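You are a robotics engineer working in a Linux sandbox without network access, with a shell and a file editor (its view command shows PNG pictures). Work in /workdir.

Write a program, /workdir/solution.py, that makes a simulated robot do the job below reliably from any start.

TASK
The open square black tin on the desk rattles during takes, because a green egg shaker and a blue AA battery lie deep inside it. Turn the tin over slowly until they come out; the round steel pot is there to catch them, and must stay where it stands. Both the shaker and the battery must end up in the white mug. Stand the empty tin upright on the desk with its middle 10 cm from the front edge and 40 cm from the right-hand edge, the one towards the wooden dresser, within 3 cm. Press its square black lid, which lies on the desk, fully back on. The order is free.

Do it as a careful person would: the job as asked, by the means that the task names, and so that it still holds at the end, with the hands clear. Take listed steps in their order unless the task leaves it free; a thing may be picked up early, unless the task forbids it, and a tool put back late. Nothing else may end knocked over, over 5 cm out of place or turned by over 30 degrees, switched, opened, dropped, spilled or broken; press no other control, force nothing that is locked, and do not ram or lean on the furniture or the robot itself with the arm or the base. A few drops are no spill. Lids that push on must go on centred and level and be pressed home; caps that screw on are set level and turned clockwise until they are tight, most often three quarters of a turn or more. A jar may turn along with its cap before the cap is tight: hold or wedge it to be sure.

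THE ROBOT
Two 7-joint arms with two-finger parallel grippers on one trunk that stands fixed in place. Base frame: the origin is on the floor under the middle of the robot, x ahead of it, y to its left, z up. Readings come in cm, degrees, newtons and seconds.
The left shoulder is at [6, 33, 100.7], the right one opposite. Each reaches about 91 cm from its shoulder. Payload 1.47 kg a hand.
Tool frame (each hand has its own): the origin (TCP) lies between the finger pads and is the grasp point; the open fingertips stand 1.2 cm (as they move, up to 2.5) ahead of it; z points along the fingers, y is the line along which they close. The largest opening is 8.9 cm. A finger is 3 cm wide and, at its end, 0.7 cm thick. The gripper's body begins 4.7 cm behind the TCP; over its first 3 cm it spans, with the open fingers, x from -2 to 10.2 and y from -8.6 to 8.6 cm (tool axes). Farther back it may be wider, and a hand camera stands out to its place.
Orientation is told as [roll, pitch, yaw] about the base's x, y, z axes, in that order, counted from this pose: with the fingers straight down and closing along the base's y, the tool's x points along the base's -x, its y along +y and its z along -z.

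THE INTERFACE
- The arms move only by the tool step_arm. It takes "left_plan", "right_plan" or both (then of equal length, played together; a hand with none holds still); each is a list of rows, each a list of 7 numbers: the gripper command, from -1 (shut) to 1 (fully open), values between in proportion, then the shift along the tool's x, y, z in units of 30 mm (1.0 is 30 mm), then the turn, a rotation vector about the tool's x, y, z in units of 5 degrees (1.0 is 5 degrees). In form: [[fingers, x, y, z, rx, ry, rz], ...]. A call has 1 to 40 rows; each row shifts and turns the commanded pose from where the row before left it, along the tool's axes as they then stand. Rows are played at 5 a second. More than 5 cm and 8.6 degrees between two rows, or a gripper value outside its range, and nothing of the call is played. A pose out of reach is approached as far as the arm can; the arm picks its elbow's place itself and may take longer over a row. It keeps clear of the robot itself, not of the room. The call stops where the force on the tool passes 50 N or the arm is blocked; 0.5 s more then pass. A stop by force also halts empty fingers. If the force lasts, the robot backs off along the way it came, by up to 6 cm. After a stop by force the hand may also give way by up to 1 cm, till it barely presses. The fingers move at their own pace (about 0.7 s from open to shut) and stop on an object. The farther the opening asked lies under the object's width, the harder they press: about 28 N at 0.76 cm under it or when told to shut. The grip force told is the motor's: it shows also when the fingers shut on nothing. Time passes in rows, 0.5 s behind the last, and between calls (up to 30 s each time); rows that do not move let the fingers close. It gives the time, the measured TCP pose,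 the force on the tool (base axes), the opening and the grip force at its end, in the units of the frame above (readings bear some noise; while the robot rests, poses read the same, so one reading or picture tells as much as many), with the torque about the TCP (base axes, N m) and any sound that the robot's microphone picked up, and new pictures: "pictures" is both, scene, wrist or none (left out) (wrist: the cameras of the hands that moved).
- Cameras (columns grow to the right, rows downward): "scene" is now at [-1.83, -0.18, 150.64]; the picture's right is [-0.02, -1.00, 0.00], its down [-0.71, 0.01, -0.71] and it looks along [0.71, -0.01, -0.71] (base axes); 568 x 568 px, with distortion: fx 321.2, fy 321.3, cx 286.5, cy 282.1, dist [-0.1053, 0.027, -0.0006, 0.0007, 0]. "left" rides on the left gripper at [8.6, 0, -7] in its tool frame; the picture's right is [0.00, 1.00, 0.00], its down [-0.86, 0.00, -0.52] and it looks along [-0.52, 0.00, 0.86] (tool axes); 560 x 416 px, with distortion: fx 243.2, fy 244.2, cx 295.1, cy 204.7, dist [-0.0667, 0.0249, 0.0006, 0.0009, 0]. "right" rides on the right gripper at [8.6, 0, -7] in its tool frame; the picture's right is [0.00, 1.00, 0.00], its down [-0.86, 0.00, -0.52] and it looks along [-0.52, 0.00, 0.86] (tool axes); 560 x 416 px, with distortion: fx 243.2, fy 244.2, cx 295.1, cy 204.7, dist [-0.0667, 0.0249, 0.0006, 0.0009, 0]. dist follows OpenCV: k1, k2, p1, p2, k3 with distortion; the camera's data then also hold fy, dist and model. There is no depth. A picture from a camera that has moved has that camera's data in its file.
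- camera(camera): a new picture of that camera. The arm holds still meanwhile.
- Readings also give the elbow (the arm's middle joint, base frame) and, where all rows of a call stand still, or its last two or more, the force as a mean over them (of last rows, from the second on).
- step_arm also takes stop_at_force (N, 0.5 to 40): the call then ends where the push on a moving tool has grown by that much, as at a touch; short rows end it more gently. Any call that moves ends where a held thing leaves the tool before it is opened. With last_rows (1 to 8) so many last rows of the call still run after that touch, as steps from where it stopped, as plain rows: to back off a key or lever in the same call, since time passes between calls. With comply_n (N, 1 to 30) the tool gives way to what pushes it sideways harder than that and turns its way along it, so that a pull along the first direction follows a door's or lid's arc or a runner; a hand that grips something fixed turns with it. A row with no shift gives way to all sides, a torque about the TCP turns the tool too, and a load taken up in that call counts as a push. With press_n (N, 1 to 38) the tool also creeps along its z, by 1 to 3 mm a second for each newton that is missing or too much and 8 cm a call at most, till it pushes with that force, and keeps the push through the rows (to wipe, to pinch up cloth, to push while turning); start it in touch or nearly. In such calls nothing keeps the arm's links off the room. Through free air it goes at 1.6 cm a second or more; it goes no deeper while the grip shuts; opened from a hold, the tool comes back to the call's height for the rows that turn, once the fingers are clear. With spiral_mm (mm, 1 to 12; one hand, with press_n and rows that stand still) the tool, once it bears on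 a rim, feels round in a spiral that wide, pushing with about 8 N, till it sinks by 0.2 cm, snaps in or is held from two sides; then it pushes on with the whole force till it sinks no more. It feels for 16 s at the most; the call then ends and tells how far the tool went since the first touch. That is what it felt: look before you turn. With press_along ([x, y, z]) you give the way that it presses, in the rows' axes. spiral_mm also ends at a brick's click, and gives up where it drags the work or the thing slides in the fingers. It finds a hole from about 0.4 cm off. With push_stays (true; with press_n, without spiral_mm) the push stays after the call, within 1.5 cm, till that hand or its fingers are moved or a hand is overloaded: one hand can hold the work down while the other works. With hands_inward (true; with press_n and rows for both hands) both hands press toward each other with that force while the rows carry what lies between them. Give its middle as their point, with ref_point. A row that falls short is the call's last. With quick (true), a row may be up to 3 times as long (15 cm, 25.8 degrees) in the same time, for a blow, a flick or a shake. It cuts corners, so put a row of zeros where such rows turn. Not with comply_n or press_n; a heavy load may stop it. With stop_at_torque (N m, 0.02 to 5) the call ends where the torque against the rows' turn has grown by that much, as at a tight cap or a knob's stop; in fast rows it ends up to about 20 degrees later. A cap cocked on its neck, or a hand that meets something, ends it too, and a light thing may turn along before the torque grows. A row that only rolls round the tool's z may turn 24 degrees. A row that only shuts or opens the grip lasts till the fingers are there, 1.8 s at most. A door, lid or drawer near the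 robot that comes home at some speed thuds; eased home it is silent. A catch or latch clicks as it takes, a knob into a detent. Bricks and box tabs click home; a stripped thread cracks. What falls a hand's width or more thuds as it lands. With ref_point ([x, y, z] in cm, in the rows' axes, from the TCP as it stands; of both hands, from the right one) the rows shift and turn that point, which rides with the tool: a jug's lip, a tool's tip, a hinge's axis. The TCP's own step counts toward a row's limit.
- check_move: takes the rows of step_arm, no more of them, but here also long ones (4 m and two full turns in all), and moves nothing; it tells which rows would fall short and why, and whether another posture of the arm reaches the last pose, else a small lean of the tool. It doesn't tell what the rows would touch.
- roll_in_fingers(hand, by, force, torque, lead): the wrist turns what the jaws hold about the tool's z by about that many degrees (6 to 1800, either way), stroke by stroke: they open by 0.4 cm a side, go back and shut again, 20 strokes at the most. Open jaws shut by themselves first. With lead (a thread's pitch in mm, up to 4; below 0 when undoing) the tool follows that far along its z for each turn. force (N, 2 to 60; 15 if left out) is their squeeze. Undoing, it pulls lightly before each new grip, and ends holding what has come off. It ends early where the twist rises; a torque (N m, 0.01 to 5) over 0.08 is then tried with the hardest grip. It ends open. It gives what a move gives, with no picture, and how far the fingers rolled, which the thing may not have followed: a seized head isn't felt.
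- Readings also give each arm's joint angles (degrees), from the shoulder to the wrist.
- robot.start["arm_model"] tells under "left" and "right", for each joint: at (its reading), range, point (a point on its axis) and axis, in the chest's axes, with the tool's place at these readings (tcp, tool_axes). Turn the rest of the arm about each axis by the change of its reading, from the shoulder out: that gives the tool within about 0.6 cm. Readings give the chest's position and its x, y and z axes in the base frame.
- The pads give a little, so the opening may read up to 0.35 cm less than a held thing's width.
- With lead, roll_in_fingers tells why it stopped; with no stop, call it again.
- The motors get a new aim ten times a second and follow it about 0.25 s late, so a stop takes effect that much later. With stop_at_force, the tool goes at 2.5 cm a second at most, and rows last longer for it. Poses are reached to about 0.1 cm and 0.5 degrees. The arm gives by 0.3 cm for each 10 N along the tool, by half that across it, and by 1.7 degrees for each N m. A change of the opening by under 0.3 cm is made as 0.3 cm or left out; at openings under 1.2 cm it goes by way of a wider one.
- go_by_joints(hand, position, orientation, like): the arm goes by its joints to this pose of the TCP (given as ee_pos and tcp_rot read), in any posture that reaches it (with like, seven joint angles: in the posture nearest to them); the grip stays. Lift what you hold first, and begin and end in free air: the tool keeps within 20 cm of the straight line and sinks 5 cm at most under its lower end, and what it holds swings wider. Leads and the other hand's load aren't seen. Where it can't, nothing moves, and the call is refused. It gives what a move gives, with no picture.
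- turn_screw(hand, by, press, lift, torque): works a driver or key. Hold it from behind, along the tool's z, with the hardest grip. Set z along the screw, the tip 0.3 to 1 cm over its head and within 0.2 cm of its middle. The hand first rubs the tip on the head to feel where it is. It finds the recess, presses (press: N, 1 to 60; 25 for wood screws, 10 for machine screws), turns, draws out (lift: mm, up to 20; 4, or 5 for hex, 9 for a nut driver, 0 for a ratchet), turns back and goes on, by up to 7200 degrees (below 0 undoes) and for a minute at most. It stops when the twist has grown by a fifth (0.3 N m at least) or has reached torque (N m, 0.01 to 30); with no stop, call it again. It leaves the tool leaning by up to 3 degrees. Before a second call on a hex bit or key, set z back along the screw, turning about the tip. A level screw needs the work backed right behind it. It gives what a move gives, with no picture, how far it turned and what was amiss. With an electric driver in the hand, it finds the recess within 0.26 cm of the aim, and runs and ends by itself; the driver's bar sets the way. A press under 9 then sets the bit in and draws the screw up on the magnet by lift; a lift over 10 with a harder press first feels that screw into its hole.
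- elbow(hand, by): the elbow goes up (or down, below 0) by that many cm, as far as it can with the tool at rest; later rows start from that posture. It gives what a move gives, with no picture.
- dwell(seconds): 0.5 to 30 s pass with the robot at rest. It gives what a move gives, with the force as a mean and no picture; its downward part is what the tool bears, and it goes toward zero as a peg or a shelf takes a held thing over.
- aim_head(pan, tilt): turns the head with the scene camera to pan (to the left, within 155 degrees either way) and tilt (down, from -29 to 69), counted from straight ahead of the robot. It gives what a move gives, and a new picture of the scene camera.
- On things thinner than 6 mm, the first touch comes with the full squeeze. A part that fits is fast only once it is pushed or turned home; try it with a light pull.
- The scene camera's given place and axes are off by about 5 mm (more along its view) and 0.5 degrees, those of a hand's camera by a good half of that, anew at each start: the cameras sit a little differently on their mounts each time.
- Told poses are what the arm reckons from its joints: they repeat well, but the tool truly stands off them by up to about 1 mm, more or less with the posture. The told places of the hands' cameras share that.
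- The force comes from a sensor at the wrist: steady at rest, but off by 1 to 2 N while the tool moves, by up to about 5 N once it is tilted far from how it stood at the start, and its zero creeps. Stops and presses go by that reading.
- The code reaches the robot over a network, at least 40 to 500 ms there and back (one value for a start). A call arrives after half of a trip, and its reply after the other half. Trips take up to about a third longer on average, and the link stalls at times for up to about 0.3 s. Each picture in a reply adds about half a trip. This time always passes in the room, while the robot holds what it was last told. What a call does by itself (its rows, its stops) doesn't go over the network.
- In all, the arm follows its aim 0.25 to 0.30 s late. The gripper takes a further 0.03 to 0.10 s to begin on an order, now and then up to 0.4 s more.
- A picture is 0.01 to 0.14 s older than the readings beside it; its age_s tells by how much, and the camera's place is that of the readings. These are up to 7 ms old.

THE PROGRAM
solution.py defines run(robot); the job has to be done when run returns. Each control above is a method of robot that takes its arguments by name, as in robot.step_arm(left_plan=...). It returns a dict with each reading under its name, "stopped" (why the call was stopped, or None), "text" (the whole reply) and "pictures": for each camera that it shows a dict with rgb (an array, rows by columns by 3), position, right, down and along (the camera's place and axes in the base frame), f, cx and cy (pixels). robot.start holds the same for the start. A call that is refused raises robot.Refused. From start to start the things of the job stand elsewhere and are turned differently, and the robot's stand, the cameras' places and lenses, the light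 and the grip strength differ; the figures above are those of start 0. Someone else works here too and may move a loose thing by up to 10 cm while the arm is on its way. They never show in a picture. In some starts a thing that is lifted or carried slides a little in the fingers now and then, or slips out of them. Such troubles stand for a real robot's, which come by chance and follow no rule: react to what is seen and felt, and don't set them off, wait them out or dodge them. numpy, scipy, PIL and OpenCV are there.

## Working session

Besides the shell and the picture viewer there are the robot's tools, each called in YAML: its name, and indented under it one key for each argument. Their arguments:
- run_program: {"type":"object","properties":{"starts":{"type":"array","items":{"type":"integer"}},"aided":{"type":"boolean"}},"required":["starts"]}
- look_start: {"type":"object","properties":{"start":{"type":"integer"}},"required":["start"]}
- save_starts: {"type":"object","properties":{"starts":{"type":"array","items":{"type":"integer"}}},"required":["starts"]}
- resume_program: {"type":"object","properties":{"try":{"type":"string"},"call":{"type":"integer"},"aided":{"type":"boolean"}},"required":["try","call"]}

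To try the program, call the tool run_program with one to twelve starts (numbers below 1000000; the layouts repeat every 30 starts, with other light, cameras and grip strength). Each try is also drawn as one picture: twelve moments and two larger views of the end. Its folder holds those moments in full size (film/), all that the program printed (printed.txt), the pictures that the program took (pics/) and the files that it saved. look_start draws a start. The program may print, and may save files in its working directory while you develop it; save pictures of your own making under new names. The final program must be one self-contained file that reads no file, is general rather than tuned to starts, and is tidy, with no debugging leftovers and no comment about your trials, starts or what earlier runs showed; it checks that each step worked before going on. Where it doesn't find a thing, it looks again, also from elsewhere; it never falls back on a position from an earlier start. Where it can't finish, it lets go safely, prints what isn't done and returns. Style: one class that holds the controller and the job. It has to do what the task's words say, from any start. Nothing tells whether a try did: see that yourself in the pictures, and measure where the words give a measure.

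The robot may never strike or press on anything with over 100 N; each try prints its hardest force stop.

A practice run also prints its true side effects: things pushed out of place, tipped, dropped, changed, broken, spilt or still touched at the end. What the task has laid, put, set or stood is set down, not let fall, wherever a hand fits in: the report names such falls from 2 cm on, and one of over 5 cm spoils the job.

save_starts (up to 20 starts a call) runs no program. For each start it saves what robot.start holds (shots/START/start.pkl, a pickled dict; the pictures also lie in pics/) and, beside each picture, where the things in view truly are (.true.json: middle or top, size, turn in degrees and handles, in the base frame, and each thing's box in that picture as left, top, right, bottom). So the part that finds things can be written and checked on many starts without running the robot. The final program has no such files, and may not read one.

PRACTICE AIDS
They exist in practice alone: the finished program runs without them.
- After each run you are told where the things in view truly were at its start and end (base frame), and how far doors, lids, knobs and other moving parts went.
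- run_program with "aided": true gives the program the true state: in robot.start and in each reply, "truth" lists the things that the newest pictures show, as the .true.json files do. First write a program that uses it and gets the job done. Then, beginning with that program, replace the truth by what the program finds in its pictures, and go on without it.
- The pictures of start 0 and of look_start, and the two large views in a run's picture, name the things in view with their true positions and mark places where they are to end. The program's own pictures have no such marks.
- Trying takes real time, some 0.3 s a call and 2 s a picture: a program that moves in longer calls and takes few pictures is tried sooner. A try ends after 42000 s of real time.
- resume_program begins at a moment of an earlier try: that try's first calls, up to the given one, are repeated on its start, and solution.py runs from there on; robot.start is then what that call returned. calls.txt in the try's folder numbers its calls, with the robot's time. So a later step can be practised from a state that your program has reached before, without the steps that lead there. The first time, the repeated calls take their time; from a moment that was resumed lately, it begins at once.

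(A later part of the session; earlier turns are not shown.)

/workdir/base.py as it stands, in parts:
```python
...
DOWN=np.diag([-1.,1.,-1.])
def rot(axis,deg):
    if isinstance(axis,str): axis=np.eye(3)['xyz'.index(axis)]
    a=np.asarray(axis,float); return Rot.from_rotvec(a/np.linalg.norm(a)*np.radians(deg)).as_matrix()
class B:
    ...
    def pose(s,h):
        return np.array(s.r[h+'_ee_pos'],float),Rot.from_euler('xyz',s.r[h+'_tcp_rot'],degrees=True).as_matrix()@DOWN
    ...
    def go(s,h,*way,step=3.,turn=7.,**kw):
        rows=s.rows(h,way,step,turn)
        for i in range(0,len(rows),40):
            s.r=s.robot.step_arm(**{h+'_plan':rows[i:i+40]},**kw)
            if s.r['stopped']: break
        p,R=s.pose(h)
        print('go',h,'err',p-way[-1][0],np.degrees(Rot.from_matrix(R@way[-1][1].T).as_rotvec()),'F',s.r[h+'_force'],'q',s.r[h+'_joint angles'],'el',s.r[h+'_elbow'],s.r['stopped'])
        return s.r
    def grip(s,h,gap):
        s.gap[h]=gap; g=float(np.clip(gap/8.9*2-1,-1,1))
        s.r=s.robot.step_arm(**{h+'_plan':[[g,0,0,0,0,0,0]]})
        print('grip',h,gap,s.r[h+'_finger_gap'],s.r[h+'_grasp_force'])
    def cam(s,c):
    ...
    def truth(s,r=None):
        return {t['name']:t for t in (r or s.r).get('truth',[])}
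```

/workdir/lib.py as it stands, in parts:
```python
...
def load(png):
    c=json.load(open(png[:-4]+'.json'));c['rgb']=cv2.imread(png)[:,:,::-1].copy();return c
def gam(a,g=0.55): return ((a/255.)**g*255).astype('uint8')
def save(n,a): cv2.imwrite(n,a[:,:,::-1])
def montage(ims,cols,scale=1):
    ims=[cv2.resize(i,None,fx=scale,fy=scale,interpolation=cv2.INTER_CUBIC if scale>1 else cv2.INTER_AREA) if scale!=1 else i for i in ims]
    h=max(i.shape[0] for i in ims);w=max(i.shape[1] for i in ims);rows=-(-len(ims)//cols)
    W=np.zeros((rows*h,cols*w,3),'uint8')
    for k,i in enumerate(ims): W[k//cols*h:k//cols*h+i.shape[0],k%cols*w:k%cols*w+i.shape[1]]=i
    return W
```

resume_program:
  try: "005_start0"
  call: 32
  aided: true

```text
start 0: the program ran to its end; ended at 122 s after 32 calls; force stops 0; side effects: none; picture: runs/007_start0/film.png
truly, at the start (base frame, cm): tea tin middle [67.0, -12.0, 81.6], turned -90.0 degrees; cleaning tank middle [64.5, 6.4, 79.8], turned -73.0 degrees; desk top top [64.5, 8.5, 76.0], turned -90.0 degrees; mug middle [61.2, 34.9, 80.7], turned 92.0 degrees; acoustic guitar a string tuning peg middle [41.9, -39.9, 108.4], turned to 0.0 degrees (shut -720.0, open 720.0); acoustic guitar d string tuning peg middle [42.9, -40.3, 112.4], turned to 0.0 degrees (shut -720.0, open 720.0); acoustic guitar low e tuning peg middle [41.0, -39.4, 104.5], turned to 0.0 degrees (shut -720.0, open 720.0); acoustic guitar b string tuning peg middle [37.5, -50.3, 108.4], turned to -0.0 degrees (shut -720.0, open 720.0); acoustic guitar g string tuning peg middle [38.5, -50.8, 112.3], turned to -0.0 degrees (shut -720.0, open 720.0); acoustic guitar high e tuning peg middle [36.6, -49.9, 104.4], turned to -0.0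 degrees (shut -720.0, open 720.0)
truly, at the end (base frame, cm): tea tin middle [67.2, -11.8, 81.6], turned -89.0 degrees; cleaning tank middle [64.5, 6.5, 79.8], turned -73.0 degrees; desk top top [64.5, 8.5, 76.0], turned -90.0 degrees; egg shaker middle [62.0, 33.6, 78.8], turned 37.0 degrees; mug middle [61.4, 34.7, 80.7], turned 89.0 degrees; aa cell middle [60.0, 31.6, 78.6], turned -47.0 degrees; lid middle [68.0, -24.0, 76.9], turned -90.0 degrees; acoustic guitar low e tuning peg middle [41.0, -39.4, 104.5], turned to 0.0 degrees (shut -720.0, open 720.0); fader controller play button middle [81.1, -9.0, 79.8], slid to -0.0 (shut 0.0, open 0.2); fader controller record button middle [82.2, -12.1, 79.9], slid to -0.0 (shut 0.0, open 0.2); fader controller rewind button middle [81.8, -5.6, 79.9], slid to -0.0 (shut 0.0, open 0.2); fader controller new button middle [84.0, 18.7, 80.2], slid to -0.0 (shut 0.0, open 0.2); click fader middle [80.5, 0.9, 80.2], slid to -0.0 (shut 0.0, open 10.0); fader controller marker button middle [85.8, -11.2, 80.3], slid to -0.0 (shut 0.0, open 0.2); fader controller stop button middle [85.7, -7.5, 80.3], slid to -0.0 (shut 0.0, open 0.2); fader controller loop button middle [86.9, 18.8, 80.5], slid to -0.0 (shut 0.0, open 0.2)
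truly, parts that move: acoustic guitar a string tuning peg turns from -720 (shut) to 720 (open) degrees: 0 at the start, 0 to 0 on the way, 0 at the end; acoustic guitar d string tuning peg turns from -720 (shut) to 720 (open) degrees: 0 at the start, 0 to 0 on the way, 0 at the end; acoustic guitar low e tuning peg turns from -720 (shut) to 720 (open) degrees: 0 at the start, 0 to 0 on the way, 0 at the end; acoustic guitar b string tuning peg turns from -720 (shut) to 720 (open) degrees: -0 at the start, -0 to -0 on the way, -0 at the end; acoustic guitar g string tuning peg turns from -720 (shut) to 720 (open) degrees: -0 at the start, -0 to -0 on the way, -0 at the end; acoustic guitar high e tuning peg turns from -720 (shut) to 720 (open) degrees: -0 at the start, -0 to -0 on the way, -0 at the end; fader controller play button slides from 0 (shut) to 2 (open) mm: -0 at the start, -0 to -0 on the way, -0 at the end; click fader slides from 0 (shut) to 100 (open) mm: -0 at the start, -0 to -0 on the way, -0 at the end
3.2, 84.9] 38.0 114
    cleaning tank [64.5, 6.5, 79.8] -73.0 0
    mug [61.2, 34.9, 80.8] 92.0 1
grip left 4.9 4.86 0.0
    egg shaker [61.9, 33.6, 78.8] 37.0 83
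    cleaning tank [64.5, 6.5, 79.8] -73.0 0
    mug [61.4, 34.7, 80.7] 89.0 0
go left err [0.1  0.11 0.12] [-0.04 -0.09  0.3 ] F [-0.1, 0.1, -0.4] q [47.7, 41.6, -37.5, 69.5, 24.6, 76.5, -12.9] el [23.6, 18.5, 119.79] None
    aa cell [63.7, 9.3, 77.1] 6.0 15
    cleaning tank [64.5, 6.5, 79.8] -73.0 0
    mug [61.4, 34.7, 80.7] 89.0 0
(-18, 5, 0, np.float64(0.0), np.float64(0.3), np.float64(0.08))
grip left 2.1 2.09 0.1
go left err [ 0.04  0.06 -0.03] [ 0.03  0.06 -0.25] F [-0.2, 0.2, -0.3] q [59.3, 53.9, -46.3, 77.5, 19.5, 66.2, 21.8] el [22.4, 12.69, 115.0] None
go left err [-0.08 -0.05  0.01] [0.03 0.06 0.25] F [-0.1, 0.4, -0.1] q [58.7, 56.2, -44.7, 78.3, 20.4, 63.3, 22.7] el [22.9, 12.31, 113.89] None
    aa cell [63.7, 9.3, 77.1] 6.0 15
    cleaning tank [64.5, 6.5, 79.8] -73.0 0
    mug [61.4, 34.7, 80.7] 89.0 0
grip left 0 1.41 28.2
go left err [-0.05  0.02 -0.03] [ 0.03  0.06 -0.35] F [-0.2, 0.0, -0.6] q [59.5, 48.8, -48.9, 72.4, 16.8, 75.5, 21.2] el [21.7, 14.09, 117.39] None
    aa cell [63.8, 9.3, 88.1] 6.0 15
    cleaning tank [64.5, 6.5, 79.8] -73.0 0
    mug [61.4, 34.7, 80.7] 89.0 0
go left err [-0.07 -0.03 -0.01] [-0.09  0.04  0.2 ] F [-0.4, 0.4, -0.5] q [39.2, 24.4, -45.8, 101.1, 19.6, 62.8, -38.0] el [20.4, 26.2, 125.9] None
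    egg shaker [61.9, 33.6, 78.8] 37.0 83
    aa cell [61.4, 33.0, 89.4] -25.0 39
    cleaning tank [64.5, 6.5, 79.8] -73.0 0
    mug [61.4, 34.7, 80.7] 89.0 0
go left err [-0.01 -0.1   1.92] [-0.22 -0.01 -0.2 ] F [-0.4, -0.7, 0.7] q [36.8, 31.2, -42.0, 105.9, 26.0, 52.9, -42.5] el [22.9, 24.69, 123.81] stopped in row 30 (left hand): the force on the tool changed by as much as was asked; the commanded pose now lies on the row's line, as far along as the tool got
    aa cell [61.4, 32.9, 81.3] -25.0 39
    cleaning tank [64.5, 6.5, 79.8] -73.0 0
    mug [61.4, 34.7, 80.7] 89.0 0
grip left 2.0 2.05 0.6
    egg shaker [61.9, 33.6, 78.8] 37.0 83
    aa cell [61.1, 32.1, 80.8] -41.0 18
    cleaning tank [64.5, 6.5, 79.8] -73.0 0
    mug [61.4, 34.7, 80.7] 89.0 0
go left err [-0.08  0.02 -0.02] [-0.1 -0.3 -0.2] F [-0.2, -0.1, -0.3] q [50.9, 6.0, -52.5, 117.2, 5.7, 59.0, -4.6] el [13.2, 30.8, 129.51] None
    egg shaker [62.0, 33.6, 78.8] 37.0 83
    aa cell [60.0, 31.6, 78.6] -47.0 52
    cleaning tank [64.5, 6.5, 79.8] -73.0 0
    mug [61.4, 34.7, 80.7] 89.0 0
```

```bash
cd /workdir; head -30 runs/007_start0/printed.txt | cut -c1-180; python3 -c "
from lib import *
import glob
fs=sorted(glob.glob('runs/007_start0/pics/*left.png'))
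print(fs)
save('tmp/a.png',montage([gam(load(f)['rgb'],0.7)[:,60:500] for f in fs[-12:]],4))
"
```

```text
    egg shaker [62.5, 6.3, 78.3] 39.0 115
    aa cell [63.7, 9.2, 77.1] 6.0 14
    cleaning tank [64.5, 6.5, 79.8] -73.0 0
    mug [61.2, 34.9, 80.7] 92.0 0
go left err [0.   0.08 0.1 ] [0.  0.  0.2] F [-0.1, -0.2, -0.2] q [48.3, 41.8, -38.5, 69.6, 25.2, 76.7, -13.3] el [23.51, 18.3, 119.81] None
(6, 0, -1, np.float64(0.1), np.float64(0.05), np.float64(1.51))
grip left 5.2 5.21 0.1
go left err [ 0.02 -0.03  0.01] [-0.22 -0.01  0.1 ] F [0.1, -0.2, 0.3] q [47.0, 45.3, -33.9, 80.7, 33.3, 63.9, -19.5] el [24.4, 17.5, 118.21] None
go left err [-0.   -0.01  0.06] [-0.09  0.04  0.1 ] F [0.0, -0.6, 0.0] q [46.4, 47.5, -32.4, 81.9, 34.3, 60.5, -20.4] el [24.99, 17.1, 117.21] stopped in row 11 (left hand): the fo
    egg shaker [62.5, 6.3, 78.3] 39.0 115
    aa cell [63.7, 9.3, 77.1] 6.0 15
    cleaning tank [64.5, 6.5, 79.8] -73.0 0
    mug [61.2, 34.9, 80.7] 92.0 0
grip left 0 4.26 27.4
go left err [ 0.02  0.06 -0.07] [ 0.22  0.01 -0.1 ] F [-0.4, 0.3, -0.6] q [45.9, 40.1, -34.1, 75.2, 28.3, 73.0, -15.9] el [23.61, 19.1, 120.29] None
    egg shaker [62.5, 6.3, 89.3] 39.0 114
    aa cell [63.7, 9.3, 77.1] 6.0 15
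    cleaning tank [64.5, 6.5, 79.8] -73.0 0
    mug [61.2, 34.9, 80.7] 92.0 0
go left err [-0.04 -0.1  -0.2 ] [-0.13 -0.05  0.2 ] F [-0.1, -0.1, -0.5] q [39.1, 24.4, -45.5, 101.3, 19.6, 62.4, -37.9] el [20.39, 26.22, 125.91] None
    egg shaker [60.4, 33.3, 89.5] 38.0 114
    cleaning tank [64.5, 6.5, 79.8] -73.0 0
    mug [61.2, 34.9, 80.7] 92.0 0
go left err [-0.01 -0.22  5.15] [-0.27 -0.1   0.2 ] F [1.0, -0.7, 0.0] q [38.4, 28.3, -44.2, 104.5, 23.6, 56.6, -40.4] el [21.81, 25.23, 124.68] stopped in row 18 (left hand): the 
    egg shaker [60.5, 33.2, 84.9] 38.0 114
    cleaning tank [64.5, 6.5, 79.8] -73.0 0
    mug [61.2, 34.9, 80.8] 92.0 1
grip left 4.9 4.86 0.0
    egg shaker [61.9, 33.6, 78.8] 37.0 83
    cleaning tank [64.5, 6.5, 79.8] -73.0 0
['runs/007_start0/pics/043_left.png', 'runs/007_start0/pics/044_left.png', 'runs/007_start0/pics/051_left.png', 'runs/007_start0/pics/055_left.png', 'runs/007_start0/pics/057_left.png', 'runs/007_start0/pics/060_left.png', 'runs/007_start0/pics/062_left.png', 'runs/007_start0/pics/065_left.png', 'runs/007_start0/pics/070_left.png', 'runs/007_start0/pics/073_left.png', 'runs/007_start0/pics/076_left.png', 'runs/007_start0/pics/079_left.png', 'runs/007_start0/pics/081_left.png', 'runs/007_start0/pics/083_left.png']
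```

View /workdir/tmp/a.png

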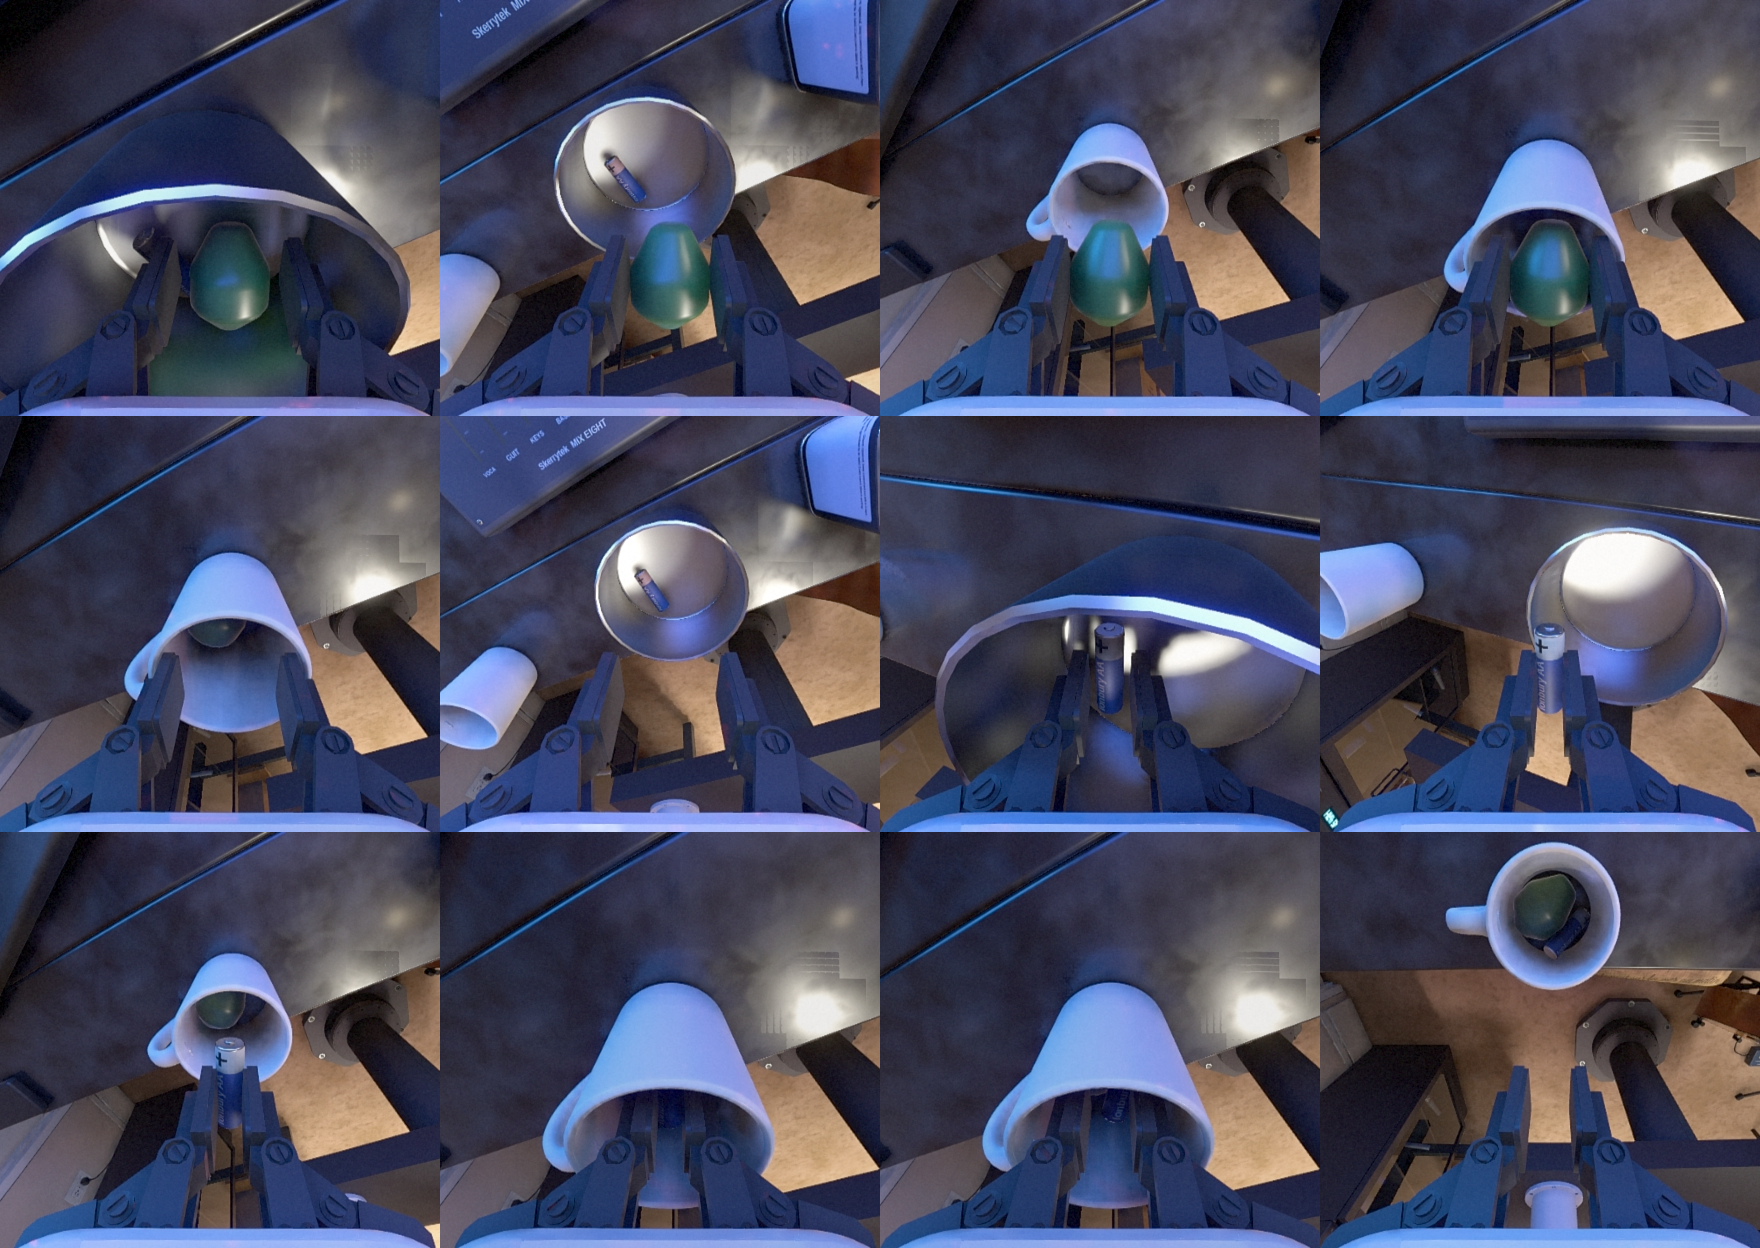

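```bash
cd /workdir; cat > e1.py <<'EOF'
def show(b,cam):
    r=b.robot.camera(camera=cam); T=b.truth(r)
    for n in ('tea tin','lid'):
        if n in T: print('   ',n,{k:v for k,v in T[n].items() if k not in('name','box')})
    return T
def snd(r): print([l for l in r['text'].split('\n') if not l.startswith(('left','right_','chest','head','clock','right j'))])
def run(robot):
    b=B(robot)
    R=rot('z',-90)@DOWN
    b.go('right',([55,-12,100],R),([67,-12,93],R)); show(b,'right')
    b.go('right',([67,-12,86.5],R),step=1); show(b,'right')
    b.grip('right',0)
    b.go('right',([67,-12,87.5],R),([65.7,-8.5,87.5],R),step=1)
    b.go('right',([65.7,-8.5,86],R),step=.3,stop_at_force=5); b.grip('right',8.9)
    b.go('right',([65.7,-8.5,93],R)); T=show(b,'right'); tin=np.array(T['tea tin']['centre'])
    R=rot('z',-180)@DOWN
    b.go('right',([68,-24,93],R),([68,-24,82],R)); show(b,'right')
    b.go('right',([68,-24,78.1],R),step=.4,stop_at_force=3); show(b,'right')
    b.grip('right',0)
    b.go('right',([68,-24,90.5],R),step=1.5); show(b,'right')
    b.go('right',([tin[0],tin[1],90.5],R),step=1.5); show(b,'right')
    r=b.go('right',([tin[0],tin[1],87],R),step=.2,stop_at_force=3); show(b,'right');snd(r)
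    for f in (5,10,15,20,28,36):
        b.r=r=robot.step_arm(right_plan=[[-1,0,0,0,0,0,0]]*5,press_n=f); print(f,r['right_ee_pos'],r['right_force'],r['stopped']); snd(r); show(b,'right')
    b.grip('right',8.9)
    b.go('right',([tin[0],tin[1],94],R)); show(b,'right')
    b.grip('right',0)
    r=b.go('right',([tin[0],tin[1],88],R),step=.3,stop_at_force=3)
    b.r=r=robot.step_arm(right_plan=[[-1,0,0,0,0,0,0]]*8,press_n=38); print(f,r['right_ee_pos'],r['right_force'],r['stopped']); snd(r); show(b,'right')
    b.go('right',([tin[0],tin[1],95],R),([tin[0]-12,tin[1],98],rot('z',-90)@DOWN)); show(b,'right')
EOF
cat base.py plan.py e1.py > solution.py
```

```text
(no output)
```

run_program:
  starts: [0]
  aided: true

```text
start 0: the program ran to its end; ended at 61 s after 42 calls; force stops 0; side effects: none; picture: runs/008_start0/film.png
truly, at the start (base frame, cm): tea tin middle [67.0, -12.0, 81.6], turned -90.0 degrees; cleaning tank middle [64.5, 6.4, 79.8], turned -73.0 degrees; desk top top [64.5, 8.5, 76.0], turned -90.0 degrees; mug middle [61.2, 34.9, 80.7], turned 92.0 degrees; acoustic guitar a string tuning peg middle [41.9, -39.9, 108.4], turned to 0.0 degrees (shut -720.0, open 720.0); acoustic guitar d string tuning peg middle [42.9, -40.3, 112.4], turned to 0.0 degrees (shut -720.0, open 720.0); acoustic guitar low e tuning peg middle [41.0, -39.4, 104.5], turned to 0.0 degrees (shut -720.0, open 720.0); acoustic guitar b string tuning peg middle [37.5, -50.3, 108.4], turned to -0.0 degrees (shut -720.0, open 720.0); acoustic guitar g string tuning peg middle [38.5, -50.8, 112.3], turned to -0.0 degrees (shut -720.0, open 720.0); acoustic guitar high e tuning peg middle [36.6, -49.9, 104.4], turned to -0.0 degrees (shut -720.0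, open 720.0)
truly, at the end (base frame, cm): tea tin middle [66.1, -8.4, 81.6], turned -89.0 degrees; cleaning tank middle [64.5, 6.4, 79.8], turned -73.0 degrees; desk top top [64.5, 8.5, 76.0], turned -90.0 degrees; mug middle [61.2, 34.9, 80.7], turned 92.0 degrees; lid middle [66.1, -8.4, 86.7], turned -90.0 degrees; fader controller play button middle [81.1, -9.0, 79.8], slid to -0.0 (shut 0.0, open 0.2); click fader middle [80.5, 0.9, 80.2], slid to -0.0 (shut 0.0, open 10.0); fader controller rewind button middle [81.8, -5.6, 79.9], slid to -0.0 (shut 0.0, open 0.2); fader controller record button middle [82.2, -12.1, 79.9], slid to -0.0 (shut 0.0, open 0.2); acoustic guitar low e tuning peg middle [41.0, -39.4, 104.5], turned to 0.0 degrees (shut -720.0, open 720.0); fader controller stop button middle [85.7, -7.5, 80.3], slid to -0.0 (shut 0.0, open 0.2); fader controller marker button middle [85.8, -11.2, 80.3], slid to -0.0 (shut 0.0, open 0.2); acoustic guitar a string tuning peg middle [41.9, -39.9, 108.4], turned to 0.0 degrees (shut -720.0, open 720.0); master fader middle [87.8, -1.3, 80.9], slid to 7.2 (shut 0.0, open 10.0); echo fader middle [86.4, 3.6, 80.8], slid to 6.0 (shut 0.0, open 10.0); bass fader middle [84.8, 8.4, 80.7], slid to 4.5 (shut 0.0, open 10.0)
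truly, parts that move: acoustic guitar a string tuning peg turns from -720 (shut) to 720 (open) degrees: 0 at the start, 0 to 0 on the way, 0 at the end; acoustic guitar d string tuning peg turns from -720 (shut) to 720 (open) degrees: 0 at the start, 0 to 0 on the way, 0 at the end; acoustic guitar low e tuning peg turns from -720 (shut) to 720 (open) degrees: 0 at the start, 0 to 0 on the way, 0 at the end; acoustic guitar b string tuning peg turns from -720 (shut) to 720 (open) degrees: -0 at the start, -0 to -0 on the way, -0 at the end; acoustic guitar g string tuning peg turns from -720 (shut) to 720 (open) degrees: -0 at the start, -0 to -0 on the way, -0 at the end; acoustic guitar high e tuning peg turns from -720 (shut) to 720 (open) degrees: -0 at the start, -0 to -0 on the way, -0 at the end; fader controller play button slides from 0 (shut) to 2 (open) mm: -0 at the start, -0 to -0 on the way, -0 at the end; fader controller record button slides from 0 (shut) to 2 (open) mm: -0 at the start, -0 to -0 on the way, -0 at the end
.5, 81.6], 'size': [7.4, 7.4, 11.3], 'yaw': -90.0, 'tilt': 0, 'foot_top_z': [76.0, 87.3]}
    lid {'centre': [65.9, -8.4, 88.1], 'size': [8.2, 8.2, 1.8], 'yaw': -90.0, 'tilt': 1, 'foot_top_z': [87.2, 89.1]}
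20 [65.97, -8.43, 88.72] [-3.0, -0.2, 15.3] None
[]
    tea tin {'centre': [65.8, -8.5, 81.6], 'size': [7.4, 7.4, 11.3], 'yaw': -90.0, 'tilt': 0, 'foot_top_z': [76.0, 87.3]}
    lid {'centre': [65.9, -8.3, 87.9], 'size': [8.2, 8.2, 1.8], 'yaw': -90.0, 'tilt': 5, 'foot_top_z': [86.6, 89.2]}
28 [65.99, -8.56, 86.53] [-3.9, -2.3, 14.2] None
['heard: snap']
    tea tin {'centre': [65.9, -8.5, 81.6], 'size': [7.4, 7.4, 11.3], 'yaw': -89.0, 'tilt': 0, 'foot_top_z': [76.0, 87.3]}
    lid {'centre': [65.9, -8.5, 86.7], 'size': [8.2, 8.2, 1.8], 'yaw': -90.0, 'tilt': 0, 'foot_top_z': [85.8, 87.6]}
36 [66.23, -8.53, 84.5] [-1.9, -1.2, 19.1] None
[]
    tea tin {'centre': [66.0, -8.4, 81.6], 'size': [7.4, 7.4, 11.3], 'yaw': -89.0, 'tilt': 0, 'foot_top_z': [76.0, 87.3]}
    lid {'centre': [66.0, -8.4, 86.7], 'size': [8.2, 8.2, 1.8], 'yaw': -90.0, 'tilt': 0, 'foot_top_z': [85.8, 87.6]}
grip right 8.9 8.89 0.1
go right err [-0.2   0.07 -1.51] [-0.5  0.9  0. ] F [0.1, 0.7, 0.0] q [47.9, 45.3, -42.3, 68.2, 29.1, 77.8, 8.0] el [24.41, -17.91, 118.51] None
    tea tin {'centre': [66.0, -8.4, 81.6], 'size': [7.4, 7.4, 11.3], 'yaw': -89.0, 'tilt': 0, 'foot_top_z': [76.0, 87.3]}
    lid {'centre': [66.0, -8.4, 86.7], 'size': [8.2, 8.2, 1.8], 'yaw': -90.0, 'tilt': 0, 'foot_top_z': [85.8, 87.6]}
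grip right 0 0.0 22.9
go right err [-0.1   0.04  2.13] [ 0.   0.5 -0.1] F [0.5, 0.2, 0.9] q [48.2, 45.7, -41.4, 71.6, 29.7, 73.6, 7.3] el [24.4, -17.61, 118.3] stopped in row 11 (right hand): the force on the tool changed by as much as was asked; the commanded pose now lies on the row's line, as far along as the tool got
36 [65.82, -8.42, 90.03] [-13.4, -3.3, 38.7] None
[]
    tea tin {'centre': [66.2, -8.4, 81.7], 'size': [7.4, 7.4, 11.3], 'yaw': -89.0, 'tilt': 0, 'foot_top_z': [76.0, 87.3]}
    lid {'centre': [66.2, -8.4, 86.7], 'size': [8.2, 8.2, 1.8], 'yaw': -90.0, 'tilt': 0, 'foot_top_z': [85.8, 87.6]}
go right err [-0.16  0.1  -2.77] [-0.7  0.5 -0.3] F [0.1, 0.4, 0.0] q [54.3, 15.9, -30.1, 101.6, 8.2, 65.6, -68.0] el [15.4, -24.51, 127.61] None
    tea tin {'centre': [66.1, -8.4, 81.6], 'size': [7.4, 7.4, 11.3], 'yaw': -89.0, 'tilt': 0, 'foot_top_z': [76.0, 87.3]}
    lid {'centre': [66.1, -8.4, 86.7], 'size': [8.2, 8.2, 1.8], 'yaw': -90.0, 'tilt': 0, 'foot_top_z': [85.8, 87.6]}
```

```bash
cd /workdir; head -48 runs/008_start0/printed.txt | sed "s/'size': \[[^]]*\], //; s/ q \[.*el \[[^]]*\]//" | cut -c1-130 | grep -v "tea tin"; python3 -c "
from lib import *
import glob
fs=sorted(glob.glob('runs/008_start0/pics/*right.png'))[1:]
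print(len(fs))
save('tmp/a.png',montage([gam(load(fs[i])['rgb'],0.6)[:,60:500] for i in (0,1,3,4,6,7,14,16)],4))
"
```

```text
go right err [ 0.06 -0.08  0.08] [ 0.1  0.1 -0.2] F [-0.2, 0.1, 0.3] None
    lid {'centre': [68.0, -24.0, 76.9], 'yaw': -90.0, 'tilt': 0, 'foot_top_z': [76.0, 77.8]}
go right err [-0.09  0.01 -0.05] [ 0.1  0.1 -0.1] F [0.1, 0.0, -0.2] None
    lid {'centre': [68.0, -24.0, 76.9], 'yaw': -90.0, 'tilt': 0, 'foot_top_z': [76.0, 77.8]}
grip right 0 7.37 28.0
go right err [ 0.01  0.01 -0.02] [-0.4  0.1 -0.2] F [-0.1, -0.1, -2.8] None
go right err [0.11 0.   0.47] [0.1 0.1 0.3] F [-0.1, 0.3, -2.2] stopped in row 5 (right hand): the force on the tool changed by as
grip right 8.9 8.89 0.0
go right err [-0.03  0.04 -0.04] [-0.  -0.3 -0.2] F [-0.1, 0.4, 0.0] None
    lid {'centre': [68.0, -24.0, 76.9], 'yaw': -90.0, 'tilt': 0, 'foot_top_z': [76.0, 77.8]}
go right err [ 0.04 -0.07 -0.02] [-0.   0.1 -0. ] F [0.1, 0.1, 0.2] None
    lid {'centre': [68.0, -24.0, 76.9], 'yaw': -90.0, 'tilt': 0, 'foot_top_z': [76.0, 77.8]}
go right err [-0.05  0.1  -0.06] [-0.   0.1  0.1] F [0.0, 0.4, 0.2] None
    lid {'centre': [68.0, -24.0, 76.9], 'yaw': -90.0, 'tilt': 0, 'foot_top_z': [76.0, 77.8]}
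grip right 0 8.17 27.9
go right err [-0.02 -0.02 -0.05] [-0.   0.1 -0. ] F [0.0, 0.2, -0.2] None
    lid {'centre': [67.9, -23.9, 89.3], 'yaw': -90.0, 'tilt': 0, 'foot_top_z': [88.3, 90.2]}
go right err [ 0.01 -0.04  0.05] [ 0.  -0.3 -0. ] F [-0.4, 0.1, -0.2] None
    lid {'centre': [65.8, -8.3, 89.3], 'yaw': -90.0, 'tilt': 0, 'foot_top_z': [88.4, 90.2]}
go right err [0.02 0.01 2.41] [-0.1 -0.3 -0. ] F [0.0, 0.1, 0.9] stopped in row 8 (right hand): the force on the tool changed by a
    lid {'centre': [65.8, -8.4, 88.2], 'yaw': -90.0, 'tilt': 0, 'foot_top_z': [87.3, 89.1]}
["stopped in row 8 (right hand): the force on the tool changed by as much as was asked; the commanded pose now lies on the row's l
5 [65.84, -8.49, 89.39] [-1.1, 0.2, 4.6] None
[]
    lid {'centre': [65.8, -8.4, 88.2], 'yaw': -90.0, 'tilt': 0, 'foot_top_z': [87.3, 89.1]}
10 [65.88, -8.5, 89.39] [-3.2, 0.0, 10.0] None
[]
    lid {'centre': [65.8, -8.4, 88.2], 'yaw': -90.0, 'tilt': 0, 'foot_top_z': [87.3, 89.1]}
15 [65.91, -8.46, 89.32] [-3.7, -0.5, 14.1] None
[]
    lid {'centre': [65.9, -8.4, 88.1], 'yaw': -90.0, 'tilt': 1, 'foot_top_z': [87.2, 89.1]}
20 [65.97, -8.43, 88.72] [-3.0, -0.2, 15.3] None
[]
    lid {'centre': [65.9, -8.3, 87.9], 'yaw': -90.0, 'tilt': 5, 'foot_top_z': [86.6, 89.2]}
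28 [65.99, -8.56, 86.53] [-3.9, -2.3, 14.2] None
['heard: snap']
17
```

View /workdir/tmp/a.png

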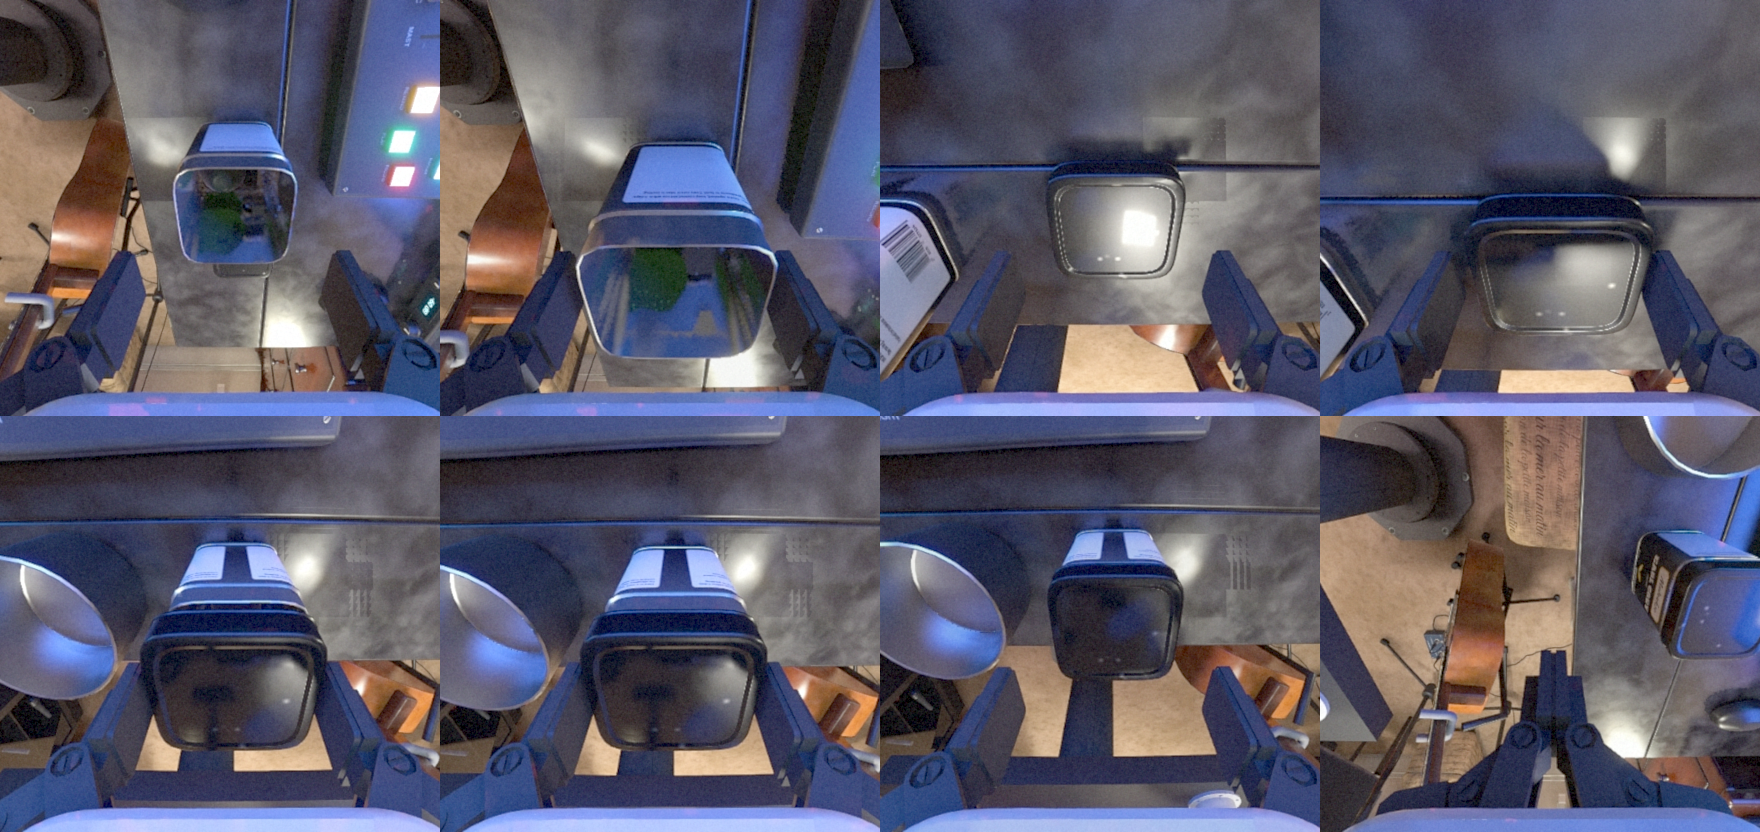

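```bash
cd /workdir; cat > e1.py <<'EOF'
def show(b,cam):
    r=b.robot.camera(camera=cam); T=b.truth(r)
    print('   ',[(n,T[n]['centre'],T[n]['yaw'],T[n]['tilt']) for n in ('tea tin','lid') if n in T])
    return T
def snd(r): return [l for l in r['text'].split('\n') if l.startswith('heard')]
def fine(b,p,R):
    for i in range(4):
        b.go('right',(p,R)); q,Q=b.pose('right'); e=q-p; w=np.degrees(Rot.from_matrix(Q@R.T).as_rotvec())
        if VERB: print('  fine',e,w)
        if np.abs(e[:2]).max()<0.025: break
VERB=1
def run(robot):
    global VERB
    b=B(robot)
    A=rot('z',-90)@DOWN; R=rot('z',-180)@DOWN
    tin=np.array([67,-12,0.]); lid=np.array([68,-25,0.]); Z=np.array([0,0,1.])
    b.go('right',([55,-12,100],A),(tin+93*Z,A),(tin+86*Z,A))
    b.grip('right',0); tin=np.array([65.7,-8.5,0]); b.go('right',([67,-12,86.6],A),(tin+86.6*Z,A),step=1)
    b.go('right',(tin+85.5*Z,A),step=.3,stop_at_force=5); print(b.pose('right')[0],b.r['right_tcp_rot']); tin[0]=b.pose('right')[0][0]; b.grip('right',8.9)
    b.go('right',(tin+92*Z,A),(tin+92*Z,R),(tin+86*Z,R)); b.grip('right',0); print(b.pose('right')[0],b.r['right_tcp_rot'],b.r['right_force']); tin[1]=b.pose('right')[0][1]; b.grip('right',8.9)
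    show(b,'right')
    lid=np.array([68,-24,0.])
    b.go('right',(tin+93*Z,R),(lid+93*Z,A),(lid+81*Z,A)); fine(b,lid+81*Z,A); b.go('right',(lid+78.1*Z,A),step=.5,stop_at_force=3)
    b.grip('right',0); print(b.pose('right')[0],b.r['right_tcp_rot'],b.r['right_force']); lid[0]=b.pose('right')[0][0]; b.grip('right',8.9)
    b.go('right',(lid+88*Z,A),(lid+88*Z,R),(lid+81*Z,R)); fine(b,lid+81*Z,R); b.go('right',(lid+78.1*Z,R),step=.5,stop_at_force=3)
    b.grip('right',0); print(b.pose('right')[0],b.r['right_tcp_rot'],b.r['right_force']); off=np.array([b.pose('right')[0][0]-lid[0],0,0]); show(b,'right')
    b.go('right',(lid+90.5*Z,R),(tin+90.5*Z,R),step=2)
    tin=tin+off
    VERB=0
    for d in [(0,0)]+[(x,0) for x in(-.1,.1,-.2,.2,-.3,.3)]+[(0,x) for x in(-.1,.1,-.2,.2,-.3,.3)]:
        p=tin+[d[0],d[1],0]
        fine(b,p+89.8*Z,R)
        r=b.go('right',(p+88.6*Z,R),step=.1,stop_at_force=4); q=b.pose('right')[0]
        print(d,'at',q-tin,r['right_force'],r['right_wrist_torque'],snd(r))
        b.go('right',(q*[1,1,0]+89.8*Z,R),step=.5); show(b,'right')
EOF
cat base.py plan.py e1.py > solution.py; sed -i "s/        print('go',h/        if 0: print('go',h/; s/        print('grip'/        if 0: print('grip'/" solution.py
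```

```text
(no output)
```

run_program:
  starts: [0]
  aided: true

```text
start 0: the program ran to its end; ended at 137 s after 102 calls; force stops 0; side effects: tea tin/cap is still touched; picture: runs/009_start0/film.png
truly, at the start (base frame, cm): tea tin middle [67.0, -12.0, 81.6], turned -90.0 degrees; cleaning tank middle [64.5, 6.4, 79.8], turned -73.0 degrees; desk top top [64.5, 8.5, 76.0], turned -90.0 degrees; mug middle [61.2, 34.9, 80.7], turned 92.0 degrees; acoustic guitar a string tuning peg middle [41.9, -39.9, 108.4], turned to 0.0 degrees (shut -720.0, open 720.0); acoustic guitar d string tuning peg middle [42.9, -40.3, 112.4], turned to 0.0 degrees (shut -720.0, open 720.0); acoustic guitar low e tuning peg middle [41.0, -39.4, 104.5], turned to 0.0 degrees (shut -720.0, open 720.0); acoustic guitar b string tuning peg middle [37.5, -50.3, 108.4], turned to -0.0 degrees (shut -720.0, open 720.0); acoustic guitar g string tuning peg middle [38.5, -50.8, 112.3], turned to -0.0 degrees (shut -720.0, open 720.0); acoustic guitar high e tuning peg middle [36.6, -49.9, 104.4], turned to -0.0 degrees (shut -720.0, open 720.0)
truly, at the end (base frame, cm): tea tin middle [65.8, -8.5, 81.6], turned -90.0 degrees; cleaning tank middle [64.5, 6.4, 79.8], turned -73.0 degrees; desk top top [64.5, 8.5, 76.0], turned -90.0 degrees; mug middle [61.2, 34.9, 80.7], turned 92.0 degrees; lid middle [65.8, -8.1, 88.7], turned -90.0 degrees; fader controller play button middle [81.1, -9.0, 79.8], slid to -0.0 (shut 0.0, open 0.2); fader controller rewind button middle [81.8, -5.6, 79.9], slid to -0.0 (shut 0.0, open 0.2); fader controller record button middle [82.2, -12.1, 79.9], slid to -0.0 (shut 0.0, open 0.2); click fader middle [80.5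, 0.9, 80.2], slid to -0.0 (shut 0.0, open 10.0); fader controller stop button middle [85.7, -7.5, 80.3], slid to -0.0 (shut 0.0, open 0.2); fader controller marker button middle [85.8, -11.2, 80.3], slid to -0.0 (shut 0.0, open 0.2); master fader middle [87.8, -1.3, 80.9], slid to 7.2 (shut 0.0, open 10.0); echo fader middle [86.4, 3.6, 80.8], slid to 6.0 (shut 0.0, open 10.0); bass fader middle [84.8, 8.4, 80.7], slid to 4.5 (shut 0.0, open 10.0); keys fader middle [85.2, 10.9, 80.7], slid to 5.0 (shut 0.0, open 10.0); desk pull-out board middle [79.0, 10.0, 71.7], slid to 0.0 (shut 0.0, open 26.0)
truly, parts that move: acoustic guitar a string tuning peg turns from -720 (shut) to 720 (open) degrees: 0 at the start, 0 to 0 on the way, 0 at the end; acoustic guitar d string tuning peg turns from -720 (shut) to 720 (open) degrees: 0 at the start, 0 to 0 on the way, 0 at the end; acoustic guitar low e tuning peg turns from -720 (shut) to 720 (open) degrees: 0 at the start, 0 to 0 on the way, 0 at the end; acoustic guitar b string tuning peg turns from -720 (shut) to 720 (open) degrees: -0 at the start, -0 to -0 on the way, -0 at the end; acoustic guitar g string tuning peg turns from -720 (shut) to 720 (open) degrees: -0 at the start, -0 to -0 on the way, -0 at the end; acoustic guitar high e tuning peg turns from -720 (shut) to 720 (open) degrees: -0 at the start, -0 to -0 on the way, -0 at the end; fader controller play button slides from 0 (shut) to 2 (open) mm: -0 at the start, -0 to -0 on the way, -0 at the end; fader controller record button slides from 0 (shut) to 2 (open) mm: -0 at the start, -0 to -0 on the way, -0 at the end
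.0, 76.9], -90.0, 0)]
  fine [ 0.   -0.01 -0.05] [ 0.1  0.  -0. ]
[ 68.02 -24.    78.09] [0.0, 0.0, -90.0] [0.0, 0.3, 0.2]
  fine [-0.05  0.09  0.01] [-0.1  0.1 -0.3]
  fine [0.05 0.01 0.02] [-0.1 -0.4  0.2]
  fine [-0.04  0.01  0.01] [-0.1  0.2  0.2]
  fine [0.   0.   0.03] [ 0.4  0.1 -0.3]
[ 68.08 -24.04  78.04] [0.1, 0.0, -179.9] [0.0, 0.4, 0.2]
    [('tea tin', [65.7, -8.4, 81.6], -90.0, 0), ('lid', [68.0, -23.9, 76.9], -90.0, 0)]
(0, 0) at [ 0.03  0.01 88.49] [0.1, 0.4, 0.1] [-0.06, 0.02, 0.0] []
    [('tea tin', [65.7, -8.4, 81.6], -90.0, 0), ('lid', [65.8, -8.4, 88.7], -90.0, 0)]
(-0.1, 0) at [-0.1   0.01 88.46] [0.4, 0.5, 0.3] [-0.07, -0.01, 0.01] []
    [('tea tin', [65.7, -8.4, 81.6], -90.0, 0), ('lid', [65.6, -8.3, 88.7], -90.0, 0)]
(0.1, 0) at [ 0.13  0.05 89.35] [0.0, 0.5, 0.8] [-0.06, 0.01, 0.0] []
    [('tea tin', [65.7, -8.4, 81.6], -90.0, 0), ('lid', [65.9, -8.3, 88.6], -90.0, 0)]
(-0.2, 0) at [-0.15  0.01 89.31] [-0.2, 0.5, 0.7] [-0.07, -0.02, 0.0] []
    [('tea tin', [65.7, -8.4, 81.6], -90.0, 0), ('lid', [65.5, -8.4, 88.6], -90.0, 0)]
(0.2, 0) at [ 0.21  0.04 89.3 ] [0.0, 0.5, 0.9] [-0.07, 0.04, 0.01] []
    [('tea tin', [65.7, -8.4, 81.6], -90.0, 0), ('lid', [66.0, -8.3, 88.7], -90.0, 0)]
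(-0.3, 0) at [-0.25 -0.01 89.31] [0.0, 0.4, 0.7] [-0.06, -0.02, 0.0] []
    [('tea tin', [65.7, -8.4, 81.6], -90.0, 0), ('lid', [65.5, -8.4, 88.7], -90.0, 0)]
(0.3, 0) at [ 0.35 -0.04 89.33] [0.0, 0.8, 0.8] [-0.11, 0.01, -0.01] []
    [('tea tin', [65.7, -8.4, 81.6], -90.0, 0), ('lid', [66.0, -8.4, 88.6], -90.0, 0)]
(0, -0.1) at [-0.02 -0.17 89.32] [0.1, 0.2, 0.8] [-0.04, 0.01, -0.01] []
    [('tea tin', [65.7, -8.4, 81.6], -90.0, 0), ('lid', [65.7, -8.5, 88.6], -90.0, 1)]
(0, 0.1) at [ 0.09  0.13 89.3 ] [0.1, 0.6, 0.9] [-0.09, -0.03, 0.0] []
    [('tea tin', [65.7, -8.4, 81.6], -90.0, 0), ('lid', [65.8, -8.2, 88.7], -90.0, 0)]
(0, -0.2) at [ 0.1  -0.21 88.48] [-0.3, 1.2, 0.0] [-0.09, 0.02, -0.01] []
    [('tea tin', [65.8, -8.5, 81.6], -90.0, 0), ('lid', [65.8, -8.6, 88.8], -90.0, 0)]
(0, 0.2) at [ 0.02  0.24 89.34] [0.1, 0.7, 0.8] [-0.11, 0.01, -0.01] []
    [('tea tin', [65.8, -8.5, 81.6], -90.0, 0), ('lid', [65.8, -8.2, 88.6], -90.0, 0)]
(0, -0.3) at [ 0.02 -0.31 89.34] [0.2, 0.5, 0.4] [-0.09, 0.01, 0.0] []
    [('tea tin', [65.8, -8.5, 81.6], -90.0, 0), ('lid', [65.7, -8.7, 88.6], -90.0, 0)]
(0, 0.3) at [ 0.03  0.25 89.34] [0.2, 0.3, 1.0] [-0.11, 0.04, 0.0] []
    [('tea tin', [65.8, -8.5, 81.6], -90.0, 0), ('lid', [65.8, -8.1, 88.6], -90.0, 0)]
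```

```bash
cd /workdir; head -16 runs/009_start0/printed.txt | cut -c1-150
```

```text
[65.76 -8.51 86.07] [0.0, 0.0, -89.9]
[65.67 -8.49 86.  ] [0.0, 0.0, -179.8] [0.0, 0.2, 0.1]
    [('tea tin', [65.7, -8.4, 81.6], -90.0, 0), ('lid', [68.0, -24.0, 76.9], -90.0, 0)]
  fine [ 0.   -0.01 -0.05] [ 0.1  0.  -0. ]
[ 68.02 -24.    78.09] [0.0, 0.0, -90.0] [0.0, 0.3, 0.2]
  fine [-0.05  0.09  0.01] [-0.1  0.1 -0.3]
  fine [0.05 0.01 0.02] [-0.1 -0.4  0.2]
  fine [-0.04  0.01  0.01] [-0.1  0.2  0.2]
  fine [0.   0.   0.03] [ 0.4  0.1 -0.3]
[ 68.08 -24.04  78.04] [0.1, 0.0, -179.9] [0.0, 0.4, 0.2]
    [('tea tin', [65.7, -8.4, 81.6], -90.0, 0), ('lid', [68.0, -23.9, 76.9], -90.0, 0)]
(0, 0) at [ 0.03  0.01 88.49] [0.1, 0.4, 0.1] [-0.06, 0.02, 0.0] []
    [('tea tin', [65.7, -8.4, 81.6], -90.0, 0), ('lid', [65.8, -8.4, 88.7], -90.0, 0)]
(-0.1, 0) at [-0.1   0.01 88.46] [0.4, 0.5, 0.3] [-0.07, -0.01, 0.01] []
    [('tea tin', [65.7, -8.4, 81.6], -90.0, 0), ('lid', [65.6, -8.3, 88.7], -90.0, 0)]
(0.1, 0) at [ 0.13  0.05 89.35] [0.0, 0.5, 0.8] [-0.06, 0.01, 0.0] []
```

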